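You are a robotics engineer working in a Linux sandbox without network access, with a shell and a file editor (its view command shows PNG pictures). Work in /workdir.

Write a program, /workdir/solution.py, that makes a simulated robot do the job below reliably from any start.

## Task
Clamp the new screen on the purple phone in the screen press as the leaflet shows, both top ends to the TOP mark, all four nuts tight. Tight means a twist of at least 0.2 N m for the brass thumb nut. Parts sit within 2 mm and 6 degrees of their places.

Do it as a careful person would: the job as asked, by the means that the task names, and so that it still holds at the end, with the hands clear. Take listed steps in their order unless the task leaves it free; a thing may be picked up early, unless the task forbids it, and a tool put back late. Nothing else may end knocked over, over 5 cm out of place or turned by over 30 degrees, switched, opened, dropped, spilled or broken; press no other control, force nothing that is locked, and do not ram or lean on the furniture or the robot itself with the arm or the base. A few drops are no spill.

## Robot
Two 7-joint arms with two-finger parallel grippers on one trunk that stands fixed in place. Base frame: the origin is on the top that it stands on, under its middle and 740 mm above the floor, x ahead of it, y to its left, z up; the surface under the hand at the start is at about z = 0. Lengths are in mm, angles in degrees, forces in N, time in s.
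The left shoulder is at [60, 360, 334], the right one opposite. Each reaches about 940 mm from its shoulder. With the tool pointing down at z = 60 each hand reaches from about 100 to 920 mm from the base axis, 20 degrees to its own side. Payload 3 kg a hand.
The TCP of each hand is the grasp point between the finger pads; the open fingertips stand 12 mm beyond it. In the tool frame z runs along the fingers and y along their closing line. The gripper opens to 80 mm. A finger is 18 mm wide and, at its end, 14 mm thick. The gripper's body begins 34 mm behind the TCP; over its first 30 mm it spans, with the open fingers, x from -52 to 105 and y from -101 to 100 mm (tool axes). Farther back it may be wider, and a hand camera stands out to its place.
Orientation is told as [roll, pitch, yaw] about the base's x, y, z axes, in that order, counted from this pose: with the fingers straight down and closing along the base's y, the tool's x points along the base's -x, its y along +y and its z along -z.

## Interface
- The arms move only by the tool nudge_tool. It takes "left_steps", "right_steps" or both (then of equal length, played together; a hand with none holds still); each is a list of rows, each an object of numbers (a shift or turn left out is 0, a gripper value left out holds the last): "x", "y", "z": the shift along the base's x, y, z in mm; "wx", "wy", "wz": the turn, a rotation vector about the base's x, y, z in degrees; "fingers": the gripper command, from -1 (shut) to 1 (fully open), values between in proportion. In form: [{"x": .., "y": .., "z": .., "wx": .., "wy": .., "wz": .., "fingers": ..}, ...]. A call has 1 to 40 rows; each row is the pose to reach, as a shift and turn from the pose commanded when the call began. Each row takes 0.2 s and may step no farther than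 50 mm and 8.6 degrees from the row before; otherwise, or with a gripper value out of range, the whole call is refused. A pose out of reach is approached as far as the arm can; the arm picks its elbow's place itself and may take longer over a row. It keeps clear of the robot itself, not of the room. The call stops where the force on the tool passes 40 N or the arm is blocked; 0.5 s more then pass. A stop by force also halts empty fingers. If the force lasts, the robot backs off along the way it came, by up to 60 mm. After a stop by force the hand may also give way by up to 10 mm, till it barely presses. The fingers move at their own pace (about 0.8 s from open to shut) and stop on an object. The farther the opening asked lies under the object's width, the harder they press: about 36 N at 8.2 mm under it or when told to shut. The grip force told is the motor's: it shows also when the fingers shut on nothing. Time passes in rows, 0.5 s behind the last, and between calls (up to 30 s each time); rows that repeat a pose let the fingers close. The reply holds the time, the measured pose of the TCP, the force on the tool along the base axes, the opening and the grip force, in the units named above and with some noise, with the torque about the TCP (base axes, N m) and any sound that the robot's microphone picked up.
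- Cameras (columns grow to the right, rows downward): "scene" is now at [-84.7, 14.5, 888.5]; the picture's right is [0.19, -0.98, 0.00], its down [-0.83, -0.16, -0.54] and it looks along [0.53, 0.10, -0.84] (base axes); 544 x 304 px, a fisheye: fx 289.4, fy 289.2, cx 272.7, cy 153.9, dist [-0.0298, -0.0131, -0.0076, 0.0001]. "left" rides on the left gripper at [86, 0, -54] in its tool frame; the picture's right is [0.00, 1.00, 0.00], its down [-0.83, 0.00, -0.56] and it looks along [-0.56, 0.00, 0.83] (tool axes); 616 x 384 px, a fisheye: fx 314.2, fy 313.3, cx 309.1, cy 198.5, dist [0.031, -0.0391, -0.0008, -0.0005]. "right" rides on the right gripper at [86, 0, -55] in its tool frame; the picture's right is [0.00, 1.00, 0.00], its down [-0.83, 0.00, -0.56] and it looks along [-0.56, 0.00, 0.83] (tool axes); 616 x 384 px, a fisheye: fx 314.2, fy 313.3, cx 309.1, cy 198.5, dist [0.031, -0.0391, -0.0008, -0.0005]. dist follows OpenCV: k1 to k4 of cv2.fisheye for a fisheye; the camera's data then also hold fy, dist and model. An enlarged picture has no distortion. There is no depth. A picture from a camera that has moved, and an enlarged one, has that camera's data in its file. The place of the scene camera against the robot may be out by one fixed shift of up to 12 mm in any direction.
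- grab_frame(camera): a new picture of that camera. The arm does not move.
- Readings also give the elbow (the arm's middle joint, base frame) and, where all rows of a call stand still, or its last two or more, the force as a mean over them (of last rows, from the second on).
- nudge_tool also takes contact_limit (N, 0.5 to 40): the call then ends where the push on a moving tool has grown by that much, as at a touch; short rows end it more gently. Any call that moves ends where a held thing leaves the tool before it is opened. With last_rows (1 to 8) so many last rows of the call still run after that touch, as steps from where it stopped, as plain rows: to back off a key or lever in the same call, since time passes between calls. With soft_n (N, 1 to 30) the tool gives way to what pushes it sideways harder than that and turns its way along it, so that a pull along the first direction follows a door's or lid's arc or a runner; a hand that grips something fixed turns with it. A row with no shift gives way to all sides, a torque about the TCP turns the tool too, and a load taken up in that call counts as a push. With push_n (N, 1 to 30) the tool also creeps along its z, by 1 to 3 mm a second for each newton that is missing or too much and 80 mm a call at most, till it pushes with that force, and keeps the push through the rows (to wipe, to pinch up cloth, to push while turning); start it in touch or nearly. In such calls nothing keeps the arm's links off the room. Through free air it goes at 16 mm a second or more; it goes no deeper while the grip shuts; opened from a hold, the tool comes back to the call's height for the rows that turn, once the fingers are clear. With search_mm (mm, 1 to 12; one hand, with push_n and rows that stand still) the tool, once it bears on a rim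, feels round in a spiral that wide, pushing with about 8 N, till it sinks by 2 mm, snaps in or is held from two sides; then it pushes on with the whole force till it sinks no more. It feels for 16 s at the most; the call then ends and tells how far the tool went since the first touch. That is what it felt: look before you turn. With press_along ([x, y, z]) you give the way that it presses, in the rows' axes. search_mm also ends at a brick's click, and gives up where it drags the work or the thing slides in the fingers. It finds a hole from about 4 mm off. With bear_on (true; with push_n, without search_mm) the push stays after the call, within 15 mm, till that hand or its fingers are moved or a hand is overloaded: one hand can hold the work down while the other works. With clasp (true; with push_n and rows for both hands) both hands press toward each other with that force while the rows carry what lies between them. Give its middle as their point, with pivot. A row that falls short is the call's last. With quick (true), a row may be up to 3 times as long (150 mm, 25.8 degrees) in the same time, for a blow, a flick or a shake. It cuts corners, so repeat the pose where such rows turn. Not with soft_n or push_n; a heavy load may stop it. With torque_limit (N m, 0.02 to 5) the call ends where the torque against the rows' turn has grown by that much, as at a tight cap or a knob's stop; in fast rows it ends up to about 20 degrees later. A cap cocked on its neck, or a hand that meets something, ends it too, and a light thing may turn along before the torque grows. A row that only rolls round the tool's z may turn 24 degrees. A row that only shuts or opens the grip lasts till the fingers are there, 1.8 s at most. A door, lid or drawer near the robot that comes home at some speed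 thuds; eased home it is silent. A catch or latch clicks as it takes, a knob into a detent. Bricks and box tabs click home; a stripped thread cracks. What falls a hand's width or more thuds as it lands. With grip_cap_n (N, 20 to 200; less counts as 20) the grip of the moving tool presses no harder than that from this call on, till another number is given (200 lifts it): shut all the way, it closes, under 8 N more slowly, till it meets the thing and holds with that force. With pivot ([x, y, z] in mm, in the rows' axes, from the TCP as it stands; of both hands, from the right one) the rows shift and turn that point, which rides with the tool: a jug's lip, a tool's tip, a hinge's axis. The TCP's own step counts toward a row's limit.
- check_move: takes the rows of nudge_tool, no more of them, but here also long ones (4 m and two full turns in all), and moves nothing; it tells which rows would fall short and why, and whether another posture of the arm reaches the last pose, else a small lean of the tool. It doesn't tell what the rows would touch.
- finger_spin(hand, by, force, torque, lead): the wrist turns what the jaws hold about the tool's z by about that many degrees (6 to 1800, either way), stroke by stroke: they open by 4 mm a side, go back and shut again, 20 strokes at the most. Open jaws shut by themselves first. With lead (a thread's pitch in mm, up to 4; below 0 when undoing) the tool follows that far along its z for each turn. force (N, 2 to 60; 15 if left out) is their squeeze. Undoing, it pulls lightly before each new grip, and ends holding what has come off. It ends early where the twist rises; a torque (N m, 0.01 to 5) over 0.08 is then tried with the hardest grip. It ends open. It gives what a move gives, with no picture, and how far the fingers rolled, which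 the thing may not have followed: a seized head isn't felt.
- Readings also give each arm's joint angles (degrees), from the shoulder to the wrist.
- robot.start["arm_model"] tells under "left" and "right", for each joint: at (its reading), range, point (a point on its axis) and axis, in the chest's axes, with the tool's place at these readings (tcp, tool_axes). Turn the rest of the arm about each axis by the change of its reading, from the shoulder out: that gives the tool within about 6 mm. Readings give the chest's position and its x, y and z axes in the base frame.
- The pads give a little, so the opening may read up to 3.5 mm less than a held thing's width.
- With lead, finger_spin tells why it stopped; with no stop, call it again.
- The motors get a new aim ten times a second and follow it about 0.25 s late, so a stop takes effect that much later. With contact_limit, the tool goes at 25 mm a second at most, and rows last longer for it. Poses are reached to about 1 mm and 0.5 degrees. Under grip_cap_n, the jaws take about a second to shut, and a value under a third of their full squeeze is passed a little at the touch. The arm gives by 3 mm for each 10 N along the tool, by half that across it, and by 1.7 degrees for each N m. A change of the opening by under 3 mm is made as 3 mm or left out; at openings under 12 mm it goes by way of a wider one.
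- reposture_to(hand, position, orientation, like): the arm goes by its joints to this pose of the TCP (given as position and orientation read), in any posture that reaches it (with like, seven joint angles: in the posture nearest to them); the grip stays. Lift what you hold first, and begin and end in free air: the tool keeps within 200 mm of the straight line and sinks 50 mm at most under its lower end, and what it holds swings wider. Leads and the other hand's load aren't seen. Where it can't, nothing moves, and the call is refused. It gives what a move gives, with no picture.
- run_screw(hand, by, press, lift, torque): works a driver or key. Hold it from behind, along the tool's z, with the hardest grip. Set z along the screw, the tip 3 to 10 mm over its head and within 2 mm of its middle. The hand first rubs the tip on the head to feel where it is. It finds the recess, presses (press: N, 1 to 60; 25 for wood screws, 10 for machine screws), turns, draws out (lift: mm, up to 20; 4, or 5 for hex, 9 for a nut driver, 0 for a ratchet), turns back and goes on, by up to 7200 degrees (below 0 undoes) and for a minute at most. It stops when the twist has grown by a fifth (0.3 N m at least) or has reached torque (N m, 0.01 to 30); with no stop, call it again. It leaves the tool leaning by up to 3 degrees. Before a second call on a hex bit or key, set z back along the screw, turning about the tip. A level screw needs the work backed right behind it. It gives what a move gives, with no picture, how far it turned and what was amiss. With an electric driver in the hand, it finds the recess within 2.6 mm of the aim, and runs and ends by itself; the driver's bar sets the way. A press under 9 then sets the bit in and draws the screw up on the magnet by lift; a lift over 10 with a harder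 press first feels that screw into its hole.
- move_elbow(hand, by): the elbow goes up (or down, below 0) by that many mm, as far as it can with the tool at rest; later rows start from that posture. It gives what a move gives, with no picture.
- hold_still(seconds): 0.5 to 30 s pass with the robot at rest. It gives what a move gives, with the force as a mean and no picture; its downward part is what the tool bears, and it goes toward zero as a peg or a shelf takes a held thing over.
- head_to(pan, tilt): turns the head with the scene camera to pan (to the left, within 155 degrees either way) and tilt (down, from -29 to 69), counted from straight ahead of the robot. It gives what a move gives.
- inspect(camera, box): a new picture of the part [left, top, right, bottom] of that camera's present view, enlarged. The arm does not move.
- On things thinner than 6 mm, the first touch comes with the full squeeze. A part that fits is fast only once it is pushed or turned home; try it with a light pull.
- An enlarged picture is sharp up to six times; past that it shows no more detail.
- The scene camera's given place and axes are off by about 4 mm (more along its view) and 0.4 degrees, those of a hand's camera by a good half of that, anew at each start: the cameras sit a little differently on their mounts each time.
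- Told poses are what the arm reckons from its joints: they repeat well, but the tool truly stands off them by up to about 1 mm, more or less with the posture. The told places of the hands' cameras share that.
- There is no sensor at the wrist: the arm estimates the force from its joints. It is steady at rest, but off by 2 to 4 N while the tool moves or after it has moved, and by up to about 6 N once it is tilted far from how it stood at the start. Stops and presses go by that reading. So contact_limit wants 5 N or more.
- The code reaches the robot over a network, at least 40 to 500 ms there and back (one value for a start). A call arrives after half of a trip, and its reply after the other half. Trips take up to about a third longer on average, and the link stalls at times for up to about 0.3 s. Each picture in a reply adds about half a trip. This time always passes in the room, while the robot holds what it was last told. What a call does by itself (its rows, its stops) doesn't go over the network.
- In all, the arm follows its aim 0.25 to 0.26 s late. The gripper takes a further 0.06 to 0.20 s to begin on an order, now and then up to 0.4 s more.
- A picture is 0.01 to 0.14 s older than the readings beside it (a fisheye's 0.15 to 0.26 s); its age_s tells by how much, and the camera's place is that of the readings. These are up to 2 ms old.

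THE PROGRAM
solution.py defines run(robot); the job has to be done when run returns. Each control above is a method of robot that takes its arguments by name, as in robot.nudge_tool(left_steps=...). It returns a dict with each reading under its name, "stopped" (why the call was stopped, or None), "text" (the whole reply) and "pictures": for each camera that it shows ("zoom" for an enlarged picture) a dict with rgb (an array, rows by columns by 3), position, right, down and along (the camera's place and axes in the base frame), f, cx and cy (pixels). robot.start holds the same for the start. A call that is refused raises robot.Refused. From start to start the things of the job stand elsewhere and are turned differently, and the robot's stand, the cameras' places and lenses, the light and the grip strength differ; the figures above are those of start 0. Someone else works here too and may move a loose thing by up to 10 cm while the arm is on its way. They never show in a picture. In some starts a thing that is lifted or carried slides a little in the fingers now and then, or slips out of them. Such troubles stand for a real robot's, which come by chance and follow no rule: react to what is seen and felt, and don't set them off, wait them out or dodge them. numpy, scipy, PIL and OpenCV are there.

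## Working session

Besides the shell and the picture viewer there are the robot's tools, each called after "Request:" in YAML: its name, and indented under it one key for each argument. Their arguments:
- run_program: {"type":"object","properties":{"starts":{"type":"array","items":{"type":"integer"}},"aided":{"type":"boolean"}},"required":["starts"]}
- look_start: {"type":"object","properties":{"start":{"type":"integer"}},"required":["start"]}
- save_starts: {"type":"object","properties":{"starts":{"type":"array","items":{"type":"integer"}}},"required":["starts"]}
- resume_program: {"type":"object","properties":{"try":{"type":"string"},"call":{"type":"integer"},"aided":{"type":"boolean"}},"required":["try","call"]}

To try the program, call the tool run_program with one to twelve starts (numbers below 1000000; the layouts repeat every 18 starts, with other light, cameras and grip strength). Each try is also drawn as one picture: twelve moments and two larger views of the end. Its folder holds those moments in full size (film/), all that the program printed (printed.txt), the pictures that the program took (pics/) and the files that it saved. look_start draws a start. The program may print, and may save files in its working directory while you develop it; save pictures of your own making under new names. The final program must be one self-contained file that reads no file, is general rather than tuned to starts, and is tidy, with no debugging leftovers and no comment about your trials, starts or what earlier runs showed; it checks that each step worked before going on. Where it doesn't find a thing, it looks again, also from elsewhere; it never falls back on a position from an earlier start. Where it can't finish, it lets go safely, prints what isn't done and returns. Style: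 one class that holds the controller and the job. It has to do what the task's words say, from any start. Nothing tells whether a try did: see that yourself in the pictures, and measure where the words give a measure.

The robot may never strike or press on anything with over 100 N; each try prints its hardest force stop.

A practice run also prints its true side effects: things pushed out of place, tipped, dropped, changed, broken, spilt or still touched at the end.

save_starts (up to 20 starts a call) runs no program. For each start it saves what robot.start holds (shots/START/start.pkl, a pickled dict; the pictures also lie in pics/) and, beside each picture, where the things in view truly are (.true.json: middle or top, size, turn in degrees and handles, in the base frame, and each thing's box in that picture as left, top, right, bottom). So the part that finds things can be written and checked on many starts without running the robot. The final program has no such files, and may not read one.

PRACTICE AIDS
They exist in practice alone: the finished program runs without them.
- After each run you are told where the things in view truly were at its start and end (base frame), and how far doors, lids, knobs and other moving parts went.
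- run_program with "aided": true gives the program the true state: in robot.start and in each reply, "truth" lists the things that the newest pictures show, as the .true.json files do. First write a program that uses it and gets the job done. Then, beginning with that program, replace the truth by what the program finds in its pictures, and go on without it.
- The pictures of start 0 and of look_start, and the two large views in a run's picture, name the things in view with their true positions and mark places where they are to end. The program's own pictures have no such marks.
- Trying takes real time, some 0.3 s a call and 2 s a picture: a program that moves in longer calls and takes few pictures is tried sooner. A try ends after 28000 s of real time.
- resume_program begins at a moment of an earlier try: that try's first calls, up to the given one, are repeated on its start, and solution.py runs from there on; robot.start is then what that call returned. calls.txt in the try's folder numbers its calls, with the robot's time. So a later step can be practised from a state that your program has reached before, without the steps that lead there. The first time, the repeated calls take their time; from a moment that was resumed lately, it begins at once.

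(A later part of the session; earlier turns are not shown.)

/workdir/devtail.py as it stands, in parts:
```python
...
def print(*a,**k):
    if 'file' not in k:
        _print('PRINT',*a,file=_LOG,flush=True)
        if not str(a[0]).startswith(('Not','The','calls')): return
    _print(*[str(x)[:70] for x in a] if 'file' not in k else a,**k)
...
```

Request:
run_program:
  starts: [1260,1279,1299,1323,1345,1366,1376,1391,1410,1434,1442,1462]
  aided: false

```text
start 1260: the program ran to its end; ended at 1557 s after 571 calls; force stops 0; side effects: none; picture: runs/036_start1260/film.png
truly, at the start (base frame, mm): purple phone body middle [273.0, 220.0, 14.0], turned -88.0 degrees; replacement screen middle [358.0, 220.0, 11.0], turned -92.0 degrees; yellow pressure pad middle [452.0, 258.0, 8.0], turned -113.0 degrees; red clamp bar middle [123.0, -22.0, 5.0], turned -178.0 degrees; red clamp bar middle [303.0, -220.0, 8.0], turned -88.0 degrees; white stop sleeve middle [487.0, 81.0, 14.0], turned -26.0 degrees; thick washer middle [268.0, -280.0, 12.0], turned -90.0 degrees; white stop sleeve middle [494.0, 129.0, 14.0], turned -91.0 degrees; thick washer middle [268.0, -325.0, 12.0], turned -90.0 degrees; white stop sleeve middle [470.0, 34.0, 14.0], turned 81.0 degrees; thick washer middle [328.0, -280.0, 12.0], turned -90.0 degrees; white stop sleeve middle [418.0, -2.0, 14.0], turned -176.0 degrees; thick washer middle [328.0, -325.0, 12.0], turned -90.0 degrees; brass thumb nut middle [355.0, -149.0, 11.0], turned 3.0 degrees; brass thumb nut middle [493.0, -113.0, 11.0], turned 77.0 degrees; brass thumb nut middle [383.0, -360.0, 9.0], turned 103.0 degrees
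truly, at the end (base frame, mm): purple phone body middle [313.0, -15.0, 21.0], turned -91.0 degrees; replacement screen middle [312.0, -15.0, 26.0], turned -91.0 degrees; yellow pressure pad middle [313.0, -15.0, 32.0], turned -91.0 degrees; red clamp bar middle [313.0, 23.0, 42.0], turned -91.0 degrees; red clamp bar middle [312.0, -54.0, 42.0], turned -91.0 degrees; white stop sleeve middle [261.0, 23.0, 26.0], turned -29.0 degrees; thick washer middle [365.0, 22.0, 49.0], turned -112.0 degrees; white stop sleeve middle [364.0, -54.0, 26.0], turned -106.0 degrees; thick washer middle [364.0, -54.0, 49.0], turned -76.0 degrees; white stop sleeve middle [365.0, 22.0, 26.0], turned 89.0 degrees; thick washer middle [260.0, -53.0, 49.0], turned -131.0 degrees; white stop sleeve middle [260.0, -53.0, 26.0], turned -160.0 degrees; thick washer middle [261.0, 23.0, 49.0], turned -98.0 degrees; brass thumb nut middle [260.0, -53.0, 57.0], turned -30.0 degrees; brass thumb nut middle [261.0, 23.0, 57.0], turned 57.0 degrees; brass thumb nut middle [364.0, -54.0, 57.0], turned 105.0 degrees
a move was stopped in row 5 (right hand): the held thing left the tool; the commanded pose is now the measured one
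The screen is clamped and all four nuts are tight.

start 1279: the program ran to its end; ended at 1747 s after 622 calls; force stops 0; side effects: none; picture: runs/036_start1279/film.png
truly, at the start (base frame, mm): purple phone body middle [223.0, 170.0, 14.0], turned -88.0 degrees; replacement screen middle [308.0, 170.0, 11.0], turned -92.0 degrees; yellow pressure pad middle [424.0, 240.0, 8.0], turned -146.0 degrees; red clamp bar middle [220.0, -206.0, 8.0], turned -104.0 degrees; red clamp bar middle [253.0, -270.0, 8.0], turned -88.0 degrees; white stop sleeve middle [427.0, -1.0, 14.0], turned 175.0 degrees; thick washer middle [218.0, -330.0, 12.0], turned -90.0 degrees; white stop sleeve middle [428.0, -180.0, 14.0], turned -32.0 degrees; thick washer middle [218.0, -375.0, 12.0], turned -90.0 degrees; white stop sleeve middle [365.0, -71.0, 14.0], turned 89.0 degrees; thick washer middle [278.0, -330.0, 12.0], turned -90.0 degrees; white stop sleeve middle [444.0, 26.0, 14.0], turned 1.0 degrees; thick washer middle [278.0, -375.0, 12.0], turned -90.0 degrees; brass thumb nut middle [441.0, -257.0, 11.0], turned 58.0 degrees; brass thumb nut middle [377.0, -152.0, 11.0], turned 72.0 degrees; brass thumb nut middle [349.0, -307.0, 11.0], turned 10.0 degrees
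truly, at the end (base frame, mm): purple phone body middle [260.0, -62.0, 21.0], turned -90.0 degrees; replacement screen middle [261.0, -62.0, 26.0], turned -90.0 degrees; yellow pressure pad middle [261.0, -61.0, 32.0], turned -90.0 degrees; red clamp bar middle [261.0, -24.0, 42.0], turned -90.0 degrees; red clamp bar middle [261.0, -99.0, 42.0], turned -90.0 degrees; white stop sleeve middle [209.0, -23.0, 26.0], turned 163.0 degrees; thick washer middle [208.0, -99.0, 49.0], turned -115.0 degrees; white stop sleeve middle [313.0, -100.0, 26.0], turned -23.0 degrees; thick washer middle [312.0, -100.0, 49.0], turned 138.0 degrees; white stop sleeve middle [208.0, -99.0, 26.0], turned 82.0 degrees; thick washer middle [312.0, -24.0, 49.0], turned -79.0 degrees; white stop sleeve middle [313.0, -24.0, 26.0], turned -25.0 degrees; thick washer middle [209.0, -23.0, 49.0], turned -108.0 degrees; brass thumb nut middle [313.0, -24.0, 57.0], turned 28.0 degrees; brass thumb nut middle [312.0, -100.0, 57.0], turned 41.0 degrees; brass thumb nut middle [208.0, -99.0, 57.0], turned -15.0 degrees
a move was stopped in row 3 (right hand): the held thing left the tool; the commanded pose is now the measured one
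a move was stopped in row 4 (left hand): the held thing left the tool; the commanded pose is now the measured one
a move was stopped in row 5 (left hand): the held thing left the tool; the commanded pose is now the measured one
a move was stopped in row 7 (left hand): the held thing left the tool; the commanded pose is now the measured one
The screen is clamped and all four nuts are tight.

start 1299: the program ran to its end; ended at 1575 s after 563 calls; force stops 0; side effects: none; picture: runs/036_start1299/film.png
truly, at the start (base frame, mm): purple phone body middle [223.0, 270.0, 14.0], turned -88.0 degrees; replacement screen middle [308.0, 270.0, 11.0], turned -92.0 degrees; yellow pressure pad middle [404.0, 318.0, 8.0], turned 85.0 degrees; red clamp bar middle [253.0, -115.0, 8.0], turned -90.0 degrees; red clamp bar middle [77.0, -115.0, 5.0], turned 139.0 degrees; white stop sleeve middle [442.0, -15.0, 14.0], turned 105.0 degrees; thick washer middle [218.0, -230.0, 12.0], turned -90.0 degrees; white stop sleeve middle [436.0, 114.0, 14.0], turned -169.0 degrees; thick washer middle [218.0, -275.0, 12.0], turned -90.0 degrees; white stop sleeve middle [279.0, -183.0, 14.0], turned 173.0 degrees; thick washer middle [278.0, -230.0, 12.0], turned -90.0 degrees; white stop sleeve middle [434.0, 22.0, 14.0], turned 82.0 degrees; thick washer middle [278.0, -275.0, 12.0], turned -90.0 degrees; brass thumb nut middle [352.0, 165.0, 11.0], turned 171.0 degrees; brass thumb nut middle [403.0, -151.0, 11.0], turned 74.0 degrees; brass thumb nut middle [422.0, -265.0, 11.0], turned 148.0 degrees
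truly, at the end (base frame, mm): purple phone body middle [262.0, 36.0, 21.0], turned -90.0 degrees; replacement screen middle [262.0, 36.0, 26.0], turned -90.0 degrees; yellow pressure pad middle [262.0, 36.0, 32.0], turned 89.0 degrees; red clamp bar middle [262.0, -3.0, 42.0], turned -90.0 degrees; red clamp bar middle [261.0, 74.0, 42.0], turned -90.0 degrees; white stop sleeve middle [210.0, 74.0, 26.0], turned 111.0 degrees; thick washer middle [210.0, 74.0, 49.0], turned -96.0 degrees; white stop sleeve middle [210.0, -1.0, 26.0], turned -176.0 degrees; thick washer middle [313.0, -2.0, 49.0], turned -75.0 degrees; white stop sleeve middle [314.0, -3.0, 26.0], turned -145.0 degrees; thick washer middle [210.0, -2.0, 49.0], turned -121.0 degrees; white stop sleeve middle [314.0, 74.0, 26.0], turned 66.0 degrees; thick washer middle [313.0, 74.0, 49.0], turned -75.0 degrees; brass thumb nut middle [313.0, -2.0, 57.0], turned 147.0 degrees; brass thumb nut middle [314.0, 74.0, 57.0], turned -18.0 degrees; brass thumb nut middle [209.0, -2.0, 57.0], turned 105.0 degrees
a move was stopped in row 6 (left hand): the held thing left the tool; the commanded pose is now the measured one
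The screen is clamped and all four nuts are tight.

start 1323: the program ran to its end; ended at 1490 s after 547 calls; force stops 0; side effects: none; picture: runs/036_start1323/film.png
truly, at the start (base frame, mm): purple phone body middle [273.0, 170.0, 14.0], turned -88.0 degrees; replacement screen middle [358.0, 170.0, 11.0], turned -92.0 degrees; yellow pressure pad middle [475.0, 257.0, 8.0], turned -162.0 degrees; red clamp bar middle [303.0, -215.0, 8.0], turned -90.0 degrees; red clamp bar middle [232.0, -273.0, 8.0], turned -86.0 degrees; white stop sleeve middle [496.0, -156.0, 14.0], turned 95.0 degrees; thick washer middle [268.0, -330.0, 12.0], turned -90.0 degrees; white stop sleeve middle [489.0, -217.0, 14.0], turned -55.0 degrees; thick washer middle [268.0, -375.0, 12.0], turned -90.0 degrees; white stop sleeve middle [474.0, 48.0, 14.0], turned 52.0 degrees; thick washer middle [328.0, -330.0, 12.0], turned -90.0 degrees; white stop sleeve middle [396.0, 80.0, 14.0], turned 99.0 degrees; thick washer middle [328.0, -375.0, 12.0], turned -90.0 degrees; brass thumb nut middle [436.0, -118.0, 11.0], turned 133.0 degrees; brass thumb nut middle [370.0, -265.0, 11.0], turned 89.0 degrees; brass thumb nut middle [507.0, -408.0, 8.0], turned 106.0 degrees
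truly, at the end (base frame, mm): purple phone body middle [311.0, -63.0, 21.0], turned -90.0 degrees; replacement screen middle [312.0, -63.0, 26.0], turned -90.0 degrees; yellow pressure pad middle [312.0, -64.0, 32.0], turned -90.0 degrees; red clamp bar middle [312.0, -102.0, 42.0], turned -90.0 degrees; red clamp bar middle [313.0, -26.0, 42.0], turned -91.0 degrees; white stop sleeve middle [365.0, -26.0, 26.0], turned 83.0 degrees; thick washer middle [260.0, -101.0, 49.0], turned -84.0 degrees; white stop sleeve middle [259.0, -101.0, 26.0], turned -49.0 degrees; thick washer middle [260.0, -26.0, 49.0], turned -97.0 degrees; white stop sleeve middle [364.0, -101.0, 26.0], turned 37.0 degrees; thick washer middle [364.0, -26.0, 49.0], turned -109.0 degrees; white stop sleeve middle [260.0, -26.0, 26.0], turned 85.0 degrees; thick washer middle [364.0, -102.0, 49.0], turned -76.0 degrees; brass thumb nut middle [364.0, -26.0, 58.0], turned 118.0 degrees; brass thumb nut middle [260.0, -101.0, 58.0], turned 84.0 degrees; brass thumb nut middle [260.0, -25.0, 57.0], turned 74.0 degrees
The screen is clamped and all four nuts are tight.

start 1345: the program ran to its end; ended at 1680 s after 626 calls; force stops 0; side effects: none; picture: runs/036_start1345/film.png
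truly, at the start (base frame, mm): purple phone body middle [273.0, 220.0, 14.0], turned -88.0 degrees; replacement screen middle [358.0, 220.0, 11.0], turned -92.0 degrees; yellow pressure pad middle [460.0, 223.0, 8.0], turned 92.0 degrees; red clamp bar middle [173.0, -94.0, 5.0], turned 26.0 degrees; red clamp bar middle [298.0, -180.0, 8.0], turned -129.0 degrees; white stop sleeve middle [495.0, -141.0, 14.0], turned -89.0 degrees; thick washer middle [268.0, -280.0, 12.0], turned -90.0 degrees; white stop sleeve middle [350.0, 115.0, 14.0], turned -67.0 degrees; thick washer middle [268.0, -325.0, 12.0], turned -90.0 degrees; white stop sleeve middle [514.0, -18.0, 7.0], turned -89.0 degrees; thick washer middle [328.0, -280.0, 12.0], turned -90.0 degrees; white stop sleeve middle [443.0, -61.0, 14.0], turned -111.0 degrees; thick washer middle [328.0, -325.0, 12.0], turned -90.0 degrees; brass thumb nut middle [419.0, 5.0, 11.0], turned -154.0 degrees; brass thumb nut middle [428.0, -217.0, 11.0], turned -90.0 degrees; brass thumb nut middle [485.0, -266.0, 11.0], turned 109.0 degrees
truly, at the end (base frame, mm): purple phone body middle [312.0, -13.0, 21.0], turned -90.0 degrees; replacement screen middle [312.0, -13.0, 26.0], turned -90.0 degrees; yellow pressure pad middle [312.0, -12.0, 32.0], turned 89.0 degrees; red clamp bar middle [311.0, 24.0, 42.0], turned 90.0 degrees; red clamp bar middle [311.0, -52.0, 42.0], turned -90.0 degrees; white stop sleeve middle [260.0, -52.0, 26.0], turned -93.0 degrees; thick washer middle [364.0, 24.0, 49.0], turned -51.0 degrees; white stop sleeve middle [365.0, 24.0, 26.0], turned -46.0 degrees; thick washer middle [260.0, 24.0, 49.0], turned -158.0 degrees; white stop sleeve middle [364.0, -52.0, 26.0], turned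 58.0 degrees; thick washer middle [260.0, -52.0, 49.0], turned -91.0 degrees; white stop sleeve middle [260.0, 24.0, 26.0], turned -39.0 degrees; thick washer middle [363.0, -52.0, 49.0], turned -97.0 degrees; brass thumb nut middle [260.0, 25.0, 57.0], turned -166.0 degrees; brass thumb nut middle [260.0, -51.0, 57.0], turned -101.0 degrees; brass thumb nut middle [364.0, 24.0, 58.0], turned 117.0 degrees
the bar has moved
the bar is not where it was
the washer is not in the fingers
The screen is clamped and all four nuts are tight.

start 1366: the program ran to its end; ended at 1576 s after 549 calls; force stops 0; side effects: none; picture: runs/036_start1366/film.png
truly, at the start (base frame, mm): purple phone body middle [273.0, 270.0, 14.0], turned -88.0 degrees; replacement screen middle [358.0, 270.0, 11.0], turned -92.0 degrees; yellow pressure pad middle [443.0, 270.0, 8.0], turned -87.0 degrees; red clamp bar middle [254.0, -118.0, 8.0], turned 88.0 degrees; red clamp bar middle [303.0, -170.0, 8.0], turned -88.0 degrees; white stop sleeve middle [480.0, -60.0, 14.0], turned -132.0 degrees; thick washer middle [268.0, -230.0, 12.0], turned -90.0 degrees; white stop sleeve middle [410.0, -143.0, 14.0], turned 124.0 degrees; thick washer middle [268.0, -275.0, 12.0], turned -90.0 degrees; white stop sleeve middle [413.0, -46.0, 14.0], turned 79.0 degrees; thick washer middle [328.0, -230.0, 12.0], turned -90.0 degrees; white stop sleeve middle [424.0, 172.0, 14.0], turned 174.0 degrees; thick washer middle [328.0, -275.0, 12.0], turned -90.0 degrees; brass thumb nut middle [479.0, -183.0, 11.0], turned 114.0 degrees; brass thumb nut middle [371.0, -116.0, 11.0], turned -69.0 degrees; brass thumb nut middle [430.0, -314.0, 10.0], turned -78.0 degrees
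truly, at the end (base frame, mm): purple phone body middle [312.0, 35.0, 21.0], turned -91.0 degrees; replacement screen middle [312.0, 35.0, 26.0], turned -91.0 degrees; yellow pressure pad middle [312.0, 35.0, 32.0], turned -91.0 degrees; red clamp bar middle [313.0, 73.0, 42.0], turned 89.0 degrees; red clamp bar middle [312.0, -3.0, 42.0], turned -91.0 degrees; white stop sleeve middle [363.0, -3.0, 26.0], turned -139.0 degrees; thick washer middle [260.0, 73.0, 49.0], turned -105.0 degrees; white stop sleeve middle [261.0, 74.0, 26.0], turned -159.0 degrees; thick washer middle [364.0, 72.0, 49.0], turned -76.0 degrees; white stop sleeve middle [259.0, -3.0, 26.0], turned 76.0 degrees; thick washer middle [364.0, -4.0, 49.0], turned -71.0 degrees; white stop sleeve middle [365.0, 72.0, 26.0], turned 176.0 degrees; thick washer middle [260.0, -3.0, 49.0], turned -71.0 degrees; brass thumb nut middle [260.0, 74.0, 57.0], turned 82.0 degrees; brass thumb nut middle [364.0, 72.0, 58.0], turned -85.0 degrees; brass thumb nut middle [363.0, -4.0, 57.0], turned -120.0 degrees
The screen is clamped and all four nuts are tight.

start 1376: the program ran to its end; ended at 1405 s after 531 calls; force stops 0; side effects: none; picture: runs/036_start1376/film.png
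truly, at the start (base frame, mm): purple phone body middle [273.0, 270.0, 14.0], turned -88.0 degrees; replacement screen middle [358.0, 270.0, 11.0], turned -92.0 degrees; yellow pressure pad middle [443.0, 270.0, 8.0], turned -87.0 degrees; red clamp bar middle [303.0, -115.0, 8.0], turned -90.0 degrees; red clamp bar middle [103.0, -105.0, 5.0], turned 177.0 degrees; white stop sleeve middle [482.0, 132.0, 14.0], turned -18.0 degrees; white stop sleeve middle [435.0, 97.0, 14.0], turned 14.0 degrees; white stop sleeve middle [481.0, 64.0, 14.0], turned 127.0 degrees; thick washer middle [328.0, -230.0, 12.0], turned -90.0 degrees; white stop sleeve middle [418.0, -51.0, 14.0], turned 149.0 degrees; thick washer middle [328.0, -275.0, 12.0], turned -90.0 degrees; brass thumb nut middle [409.0, -92.0, 11.0], turned -15.0 degrees; brass thumb nut middle [462.0, -121.0, 11.0], turned -76.0 degrees; brass thumb nut middle [469.0, -262.0, 11.0], turned -16.0 degrees; brass thumb nut middle [473.0, -193.0, 11.0], turned -40.0 degrees; screen press leaflet middle [628.0, -69.0, 133.0], turned -88.0 degrees
truly, at the end (base frame, mm): purple phone body middle [312.0, 36.0, 21.0], turned -91.0 degrees; replacement screen middle [312.0, 35.0, 26.0], turned -91.0 degrees; yellow pressure pad middle [312.0, 36.0, 32.0], turned -91.0 degrees; red clamp bar middle [311.0, -2.0, 42.0], turned -91.0 degrees; red clamp bar middle [311.0, 74.0, 42.0], turned -91.0 degrees; white stop sleeve middle [364.0, 72.0, 26.0], turned -34.0 degrees; thick washer middle [364.0, 72.0, 49.0], turned -79.0 degrees; white stop sleeve middle [258.0, -2.0, 26.0], turned -45.0 degrees; thick washer middle [363.0, -3.0, 49.0], turned -85.0 degrees; white stop sleeve middle [260.0, 75.0, 26.0],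 turned 119.0 degrees; thick washer middle [259.0, -2.0, 49.0], turned -98.0 degrees; white stop sleeve middle [363.0, -3.0, 26.0], turned -140.0 degrees; thick washer middle [260.0, 74.0, 49.0], turned -77.0 degrees; brass thumb nut middle [259.0, -2.0, 57.0], turned -42.0 degrees; brass thumb nut middle [363.0, -3.0, 57.0], turned -91.0 degrees; brass thumb nut middle [364.0, 73.0, 57.0], turned -37.0 degrees
The screen is clamped and all four nuts are tight.

start 1391: the program ran to its end; ended at 1502 s after 573 calls; force stops 0; side effects: none; picture: runs/036_start1391/film.png
truly, at the start (base frame, mm): purple phone body middle [223.0, 270.0, 14.0], turned -88.0 degrees; replacement screen middle [308.0, 270.0, 11.0], turned -92.0 degrees; yellow pressure pad middle [393.0, 270.0, 8.0], turned -87.0 degrees; red clamp bar middle [233.0, -102.0, 8.0], turned 95.0 degrees; red clamp bar middle [204.0, -172.0, 8.0], turned -105.0 degrees; white stop sleeve middle [372.0, 145.0, 14.0], turned 61.0 degrees; white stop sleeve middle [461.0, 227.0, 7.0], turned -99.0 degrees; white stop sleeve middle [361.0, -135.0, 14.0], turned -102.0 degrees; thick washer middle [278.0, -230.0, 12.0], turned -90.0 degrees; white stop sleeve middle [360.0, 66.0, 14.0], turned 86.0 degrees; thick washer middle [278.0, -275.0, 12.0], turned -90.0 degrees; brass thumb nut middle [420.0, -103.0, 11.0], turned -136.0 degrees; brass thumb nut middle [442.0, -52.0, 11.0], turned -15.0 degrees; brass thumb nut middle [333.0, -234.0, 11.0], turned 150.0 degrees; brass thumb nut middle [422.0, -217.0, 11.0], turned 40.0 degrees; screen press leaflet middle [577.0, 73.0, 133.0], turned -92.0 degrees
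truly, at the end (base frame, mm): purple phone body middle [262.0, 35.0, 21.0], turned -90.0 degrees; replacement screen middle [262.0, 35.0, 26.0], turned -90.0 degrees; yellow pressure pad middle [262.0, 35.0, 32.0], turned -90.0 degrees; red clamp bar middle [262.0, 73.0, 42.0], turned 90.0 degrees; red clamp bar middle [263.0, -3.0, 42.0], turned -90.0 degrees; white stop sleeve middle [210.0, 73.0, 26.0], turned 79.0 degrees; thick washer middle [210.0, -3.0, 49.0], turned -91.0 degrees; white stop sleeve middle [314.0, -3.0, 26.0], turned -67.0 degrees; thick washer middle [211.0, 74.0, 49.0], turned -122.0 degrees; white stop sleeve middle [210.0, -3.0, 26.0], turned -1.0 degrees; thick washer middle [314.0, 72.0, 49.0], turned -126.0 degrees; white stop sleeve middle [315.0, 73.0, 26.0], turned 79.0 degrees; thick washer middle [314.0, -4.0, 49.0], turned -106.0 degrees; brass thumb nut middle [314.0, 73.0, 57.0], turned -174.0 degrees; brass thumb nut middle [210.0, 73.0, 57.0], turned -39.0 degrees; brass thumb nut middle [210.0, -3.0, 57.0], turned 114.0 degrees
The screen is clamped and all four nuts are tight.

start 1410: the program ran to its end; ended at 1327 s after 524 calls; force stops 0; side effects: none; picture: runs/036_start1410/film.png
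truly, at the start (base frame, mm): purple phone body middle [273.0, 220.0, 14.0], turned -88.0 degrees; replacement screen middle [358.0, 220.0, 11.0], turned -92.0 degrees; yellow pressure pad middle [476.0, 292.0, 8.0], turned -21.0 degrees; red clamp bar middle [116.0, -109.0, 5.0], turned 177.0 degrees; red clamp bar middle [281.0, -190.0, 8.0], turned 115.0 degrees; white stop sleeve middle [482.0, 21.0, 14.0], turned -65.0 degrees; thick washer middle [268.0, -280.0, 12.0], turned -90.0 degrees; white stop sleeve middle [473.0, -46.0, 14.0], turned 31.0 degrees; thick washer middle [268.0, -325.0, 12.0], turned -90.0 degrees; white stop sleeve middle [354.0, 103.0, 14.0], turned 75.0 degrees; thick washer middle [328.0, -280.0, 12.0], turned -90.0 degrees; white stop sleeve middle [484.0, 121.0, 14.0], turned -97.0 degrees; thick washer middle [328.0, -325.0, 12.0], turned -90.0 degrees; brass thumb nut middle [494.0, 82.0, 11.0], turned -5.0 degrees; brass thumb nut middle [429.0, -131.0, 11.0], turned 15.0 degrees; brass thumb nut middle [457.0, -262.0, 11.0], turned -164.0 degrees
truly, at the end (base frame, mm): purple phone body middle [311.0, -13.0, 21.0], turned -90.0 degrees; replacement screen middle [311.0, -13.0, 26.0], turned -90.0 degrees; yellow pressure pad middle [312.0, -13.0, 32.0], turned -90.0 degrees; red clamp bar middle [312.0, 25.0, 42.0], turned 90.0 degrees; red clamp bar middle [312.0, -51.0, 42.0], turned 90.0 degrees; white stop sleeve middle [363.0, 25.0, 26.0], turned -71.0 degrees; thick washer middle [363.0, 25.0, 49.0], turned -84.0 degrees; white stop sleeve middle [259.0, -51.0, 26.0], turned -6.0 degrees; thick washer middle [363.0, -51.0, 49.0], turned -82.0 degrees; white stop sleeve middle [259.0, 25.0, 26.0], turned 157.0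 degrees; thick washer middle [260.0, -51.0, 49.0], turned -77.0 degrees; white stop sleeve middle [364.0, -51.0, 26.0], turned -69.0 degrees; thick washer middle [259.0, 25.0, 49.0], turned -99.0 degrees; brass thumb nut middle [259.0, -51.0, 58.0], turned -2.0 degrees; brass thumb nut middle [259.0, 25.0, 57.0], turned 26.0 degrees; brass thumb nut middle [363.0, -51.0, 57.0], turned 165.0 degrees
The screen is clamped and all four nuts are tight.

start 1434: the program ran to its end; ended at 1647 s after 543 calls; force stops 0; side effects: none; picture: runs/036_start1434/film.png
truly, at the start (base frame, mm): purple phone body middle [223.0, 270.0, 14.0], turned -88.0 degrees; replacement screen middle [308.0, 270.0, 11.0], turned -92.0 degrees; yellow pressure pad middle [393.0, 270.0, 8.0], turned -87.0 degrees; red clamp bar middle [253.0, -115.0, 8.0], turned -90.0 degrees; red clamp bar middle [35.0, -126.0, 5.0], turned 46.0 degrees; white stop sleeve middle [413.0, 167.0, 14.0], turned -23.0 degrees; white stop sleeve middle [419.0, 60.0, 14.0], turned -63.0 degrees; white stop sleeve middle [429.0, 1.0, 14.0], turned 44.0 degrees; thick washer middle [278.0, -230.0, 12.0], turned -90.0 degrees; white stop sleeve middle [434.0, -128.0, 14.0], turned 12.0 degrees; thick washer middle [278.0, -275.0, 12.0], turned -90.0 degrees; brass thumb nut middle [347.0, -109.0, 11.0], turned 28.0 degrees; brass thumb nut middle [422.0, -167.0, 11.0], turned 38.0 degrees; brass thumb nut middle [339.0, -299.0, 11.0], turned -57.0 degrees; brass thumb nut middle [436.0, -226.0, 11.0], turned -161.0 degrees; screen press leaflet middle [578.0, 156.0, 133.0], turned -92.0 degrees
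truly, at the end (base frame, mm): purple phone body middle [262.0, 36.0, 21.0], turned -90.0 degrees; replacement screen middle [262.0, 37.0, 26.0], turned -90.0 degrees; yellow pressure pad middle [262.0, 37.0, 32.0], turned -91.0 degrees; red clamp bar middle [261.0, -2.0, 42.0], turned -90.0 degrees; red clamp bar middle [262.0, 75.0, 42.0], turned 90.0 degrees; white stop sleeve middle [211.0, 75.0, 26.0], turned -33.0 degrees; thick washer middle [209.0, -1.0, 49.0], turned -53.0 degrees; white stop sleeve middle [210.0, -2.0, 26.0], turned -42.0 degrees; thick washer middle [210.0, 75.0, 49.0], turned -121.0 degrees; white stop sleeve middle [315.0, 74.0, 26.0], turned 44.0 degrees; thick washer middle [315.0, 74.0, 49.0], turned -72.0 degrees; white stop sleeve middle [314.0, -2.0, 26.0], turned -29.0 degrees; thick washer middle [314.0, -2.0, 49.0], turned -127.0 degrees; brass thumb nut middle [210.0, 75.0, 57.0], turned -10.0 degrees; brass thumb nut middle [210.0, -1.0, 57.0], turned 18.0 degrees; brass thumb nut middle [314.0, -2.0, 58.0], turned -49.0 degrees
The screen is clamped and all four nuts are tight.

start 1442: the program ran to its end; ended at 1588 s after 552 calls; force stops 0; side effects: none; picture: runs/036_start1442/film.png
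truly, at the start (base frame, mm): purple phone body middle [223.0, 270.0, 14.0], turned -88.0 degrees; replacement screen middle [308.0, 270.0, 11.0], turned -92.0 degrees; yellow pressure pad middle [423.0, 330.0, 8.0], turned 86.0 degrees; red clamp bar middle [253.0, -115.0, 8.0], turned -90.0 degrees; red clamp bar middle [134.0, -183.0, 7.0], turned -64.0 degrees; white stop sleeve middle [390.0, 23.0, 14.0], turned 180.0 degrees; thick washer middle [218.0, -230.0, 12.0], turned -90.0 degrees; white stop sleeve middle [442.0, 154.0, 14.0], turned 49.0 degrees; thick washer middle [218.0, -275.0, 12.0], turned -90.0 degrees; white stop sleeve middle [382.0, 78.0, 14.0], turned 132.0 degrees; thick washer middle [278.0, -230.0, 12.0], turned -90.0 degrees; white stop sleeve middle [468.0, 251.0, 7.0], turned -82.0 degrees; thick washer middle [278.0, -275.0, 12.0], turned -90.0 degrees; brass thumb nut middle [366.0, -103.0, 11.0], turned 48.0 degrees; brass thumb nut middle [440.0, -78.0, 11.0], turned -89.0 degrees; brass thumb nut middle [330.0, -269.0, 11.0], turned 160.0 degrees
truly, at the end (base frame, mm): purple phone body middle [262.0, 35.0, 21.0], turned -90.0 degrees; replacement screen middle [261.0, 35.0, 26.0], turned -90.0 degrees; yellow pressure pad middle [262.0, 36.0, 32.0], turned 90.0 degrees; red clamp bar middle [261.0, -3.0, 42.0], turned -90.0 degrees; red clamp bar middle [262.0, 73.0, 42.0], turned -90.0 degrees; white stop sleeve middle [314.0, 74.0, 26.0], turned 99.0 degrees; thick washer middle [210.0, -3.0, 49.0], turned -73.0 degrees; white stop sleeve middle [209.0, -3.0, 26.0], turned 42.0 degrees; thick washer middle [210.0, 74.0, 49.0], turned -91.0 degrees; white stop sleeve middle [210.0, 73.0, 26.0], turned 153.0 degrees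; thick washer middle [314.0, 73.0, 49.0], turned -93.0 degrees; white stop sleeve middle [313.0, -2.0, 26.0], turned -120.0 degrees; thick washer middle [313.0, -3.0, 49.0], turned -105.0 degrees; brass thumb nut middle [210.0, 74.0, 57.0], turned 27.0 degrees; brass thumb nut middle [313.0, -3.0, 57.0], turned -119.0 degrees; brass thumb nut middle [209.0, -2.0, 57.0], turned 147.0 degrees
The screen is clamped and all four nuts are tight.

start 1462: the program ran to its end; ended at 1629 s after 612 calls; force stops 0; side effects: none; picture: runs/036_start1462/film.png
truly, at the start (base frame, mm): purple phone body middle [223.0, 270.0, 14.0], turned -88.0 degrees; replacement screen middle [308.0, 270.0, 11.0], turned -92.0 degrees; yellow pressure pad middle [415.0, 356.0, 8.0], turned 54.0 degrees; red clamp bar middle [253.0, -115.0, 8.0], turned -90.0 degrees; red clamp bar middle [122.0, -193.0, 7.0], turned -103.0 degrees; white stop sleeve middle [418.0, 2.0, 14.0], turned 85.0 degrees; thick washer middle [218.0, -230.0, 12.0], turned -90.0 degrees; white stop sleeve middle [426.0, 53.0, 14.0], turned -54.0 degrees; thick washer middle [218.0, -275.0, 12.0], turned -90.0 degrees; white stop sleeve middle [390.0, -168.0, 14.0], turned -135.0 degrees; thick washer middle [278.0, -230.0, 12.0], turned -90.0 degrees; white stop sleeve middle [361.0, 179.0, 14.0], turned -123.0 degrees; thick washer middle [278.0, -275.0, 12.0], turned -90.0 degrees; brass thumb nut middle [350.0, -106.0, 11.0], turned 47.0 degrees; brass thumb nut middle [430.0, -80.0, 11.0], turned 165.0 degrees; brass thumb nut middle [438.0, -201.0, 11.0], turned -101.0 degrees
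truly, at the end (base frame, mm): purple phone body middle [262.0, 35.0, 21.0], turned -90.0 degrees; replacement screen middle [262.0, 35.0, 26.0], turned -90.0 degrees; yellow pressure pad middle [262.0, 35.0, 32.0], turned 90.0 degrees; red clamp bar middle [263.0, -3.0, 42.0], turned -90.0 degrees; red clamp bar middle [262.0, 73.0, 42.0], turned -90.0 degrees; white stop sleeve middle [314.0, 73.0, 26.0], turned 79.0 degrees; thick washer middle [211.0, 74.0, 49.0], turned -107.0 degrees; white stop sleeve middle [211.0, -2.0, 26.0], turned -41.0 degrees; thick washer middle [314.0, -3.0, 49.0], turned -95.0 degrees; white stop sleeve middle [314.0, -3.0, 26.0], turned -114.0 degrees; thick washer middle [315.0, 73.0, 49.0], turned -89.0 degrees; white stop sleeve middle [210.0, 74.0, 26.0], turned -113.0 degrees; thick washer middle [210.0, -3.0, 49.0], turned -85.0 degrees; brass thumb nut middle [210.0, -3.0, 57.0], turned 14.0 degrees; brass thumb nut middle [314.0, 73.0, 57.0], turned 142.0 degrees; brass thumb nut middle [210.0, 73.0, 58.0], turned -91.0 degrees
a move was stopped in row 6 (left hand): the held thing left the tool; the commanded pose is now the measured one
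The screen is clamped and all four nuts are tight.
```

```bash
cd /workdir && cmp solution.py runs/036_start1260/solution.py && echo same && python - <<'E'
import glob,cv2,json,numpy as np
T=[]
for run in sorted(glob.glob('runs/036_start*')):
    p=sorted(glob.glob(run+'/pics/*_zoom.png'),key=lambda p:int(p.split('/')[-1].split('_')[0]))[-1]
    im=cv2.imread(p)[60:500,40:580]; im=cv2.resize(im,(390,318),interpolation=cv2.INTER_AREA)
    cv2.putText(im,run[-4:],(4,16),0,0.55,(255,255,255),2); T.append(im)
    calls=[l.split()[3] for l in open(run+'/calls.txt') if len(l.split())>3]
    last=max(i for i,c in enumerate(calls) if c=='finger_spin')
    print(run[-4:],'spins',calls.count('finger_spin'),'looks after last spin',calls[last:].count('inspect'),'|',open(run+'/printed.txt').read().count('left the tool'))
cv2.imwrite('/tmp/ends.png',np.vstack([np.hstack(T[i:i+4]) for i in range(0,12,4)]))
E
grep -h -i "stop\|left the" runs/036_start1279/calls.txt | head
```

```text
same
1260 spins 20 looks after last spin 1 | 1
1279 spins 21 looks after last spin 1 | 4
1299 spins 20 looks after last spin 1 | 1
1323 spins 20 looks after last spin 1 | 0
1345 spins 19 looks after last spin 1 | 0
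1366 spins 19 looks after last spin 1 | 0
1376 spins 19 looks after last spin 1 | 0
1391 spins 22 looks after last spin 1 | 0
1410 spins 20 looks after last spin 1 | 0
1434 spins 18 looks after last spin 1 | 0
1442 spins 20 looks after last spin 1 | 0
1462 spins 19 looks after last spin 1 | 1
```

View /tmp/ends.png

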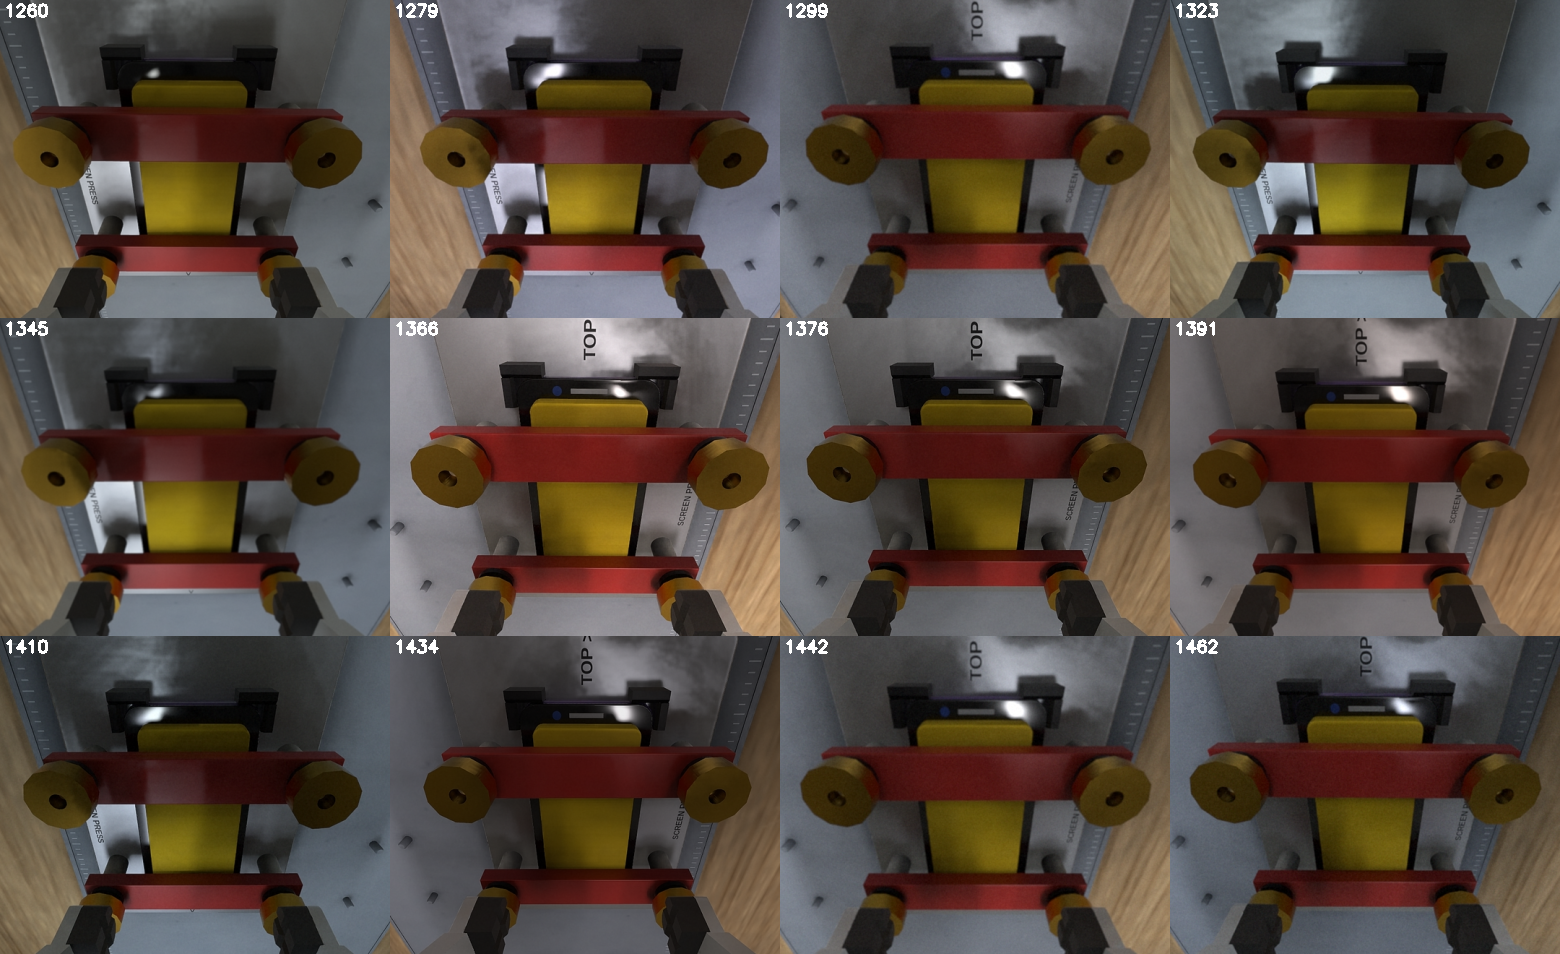

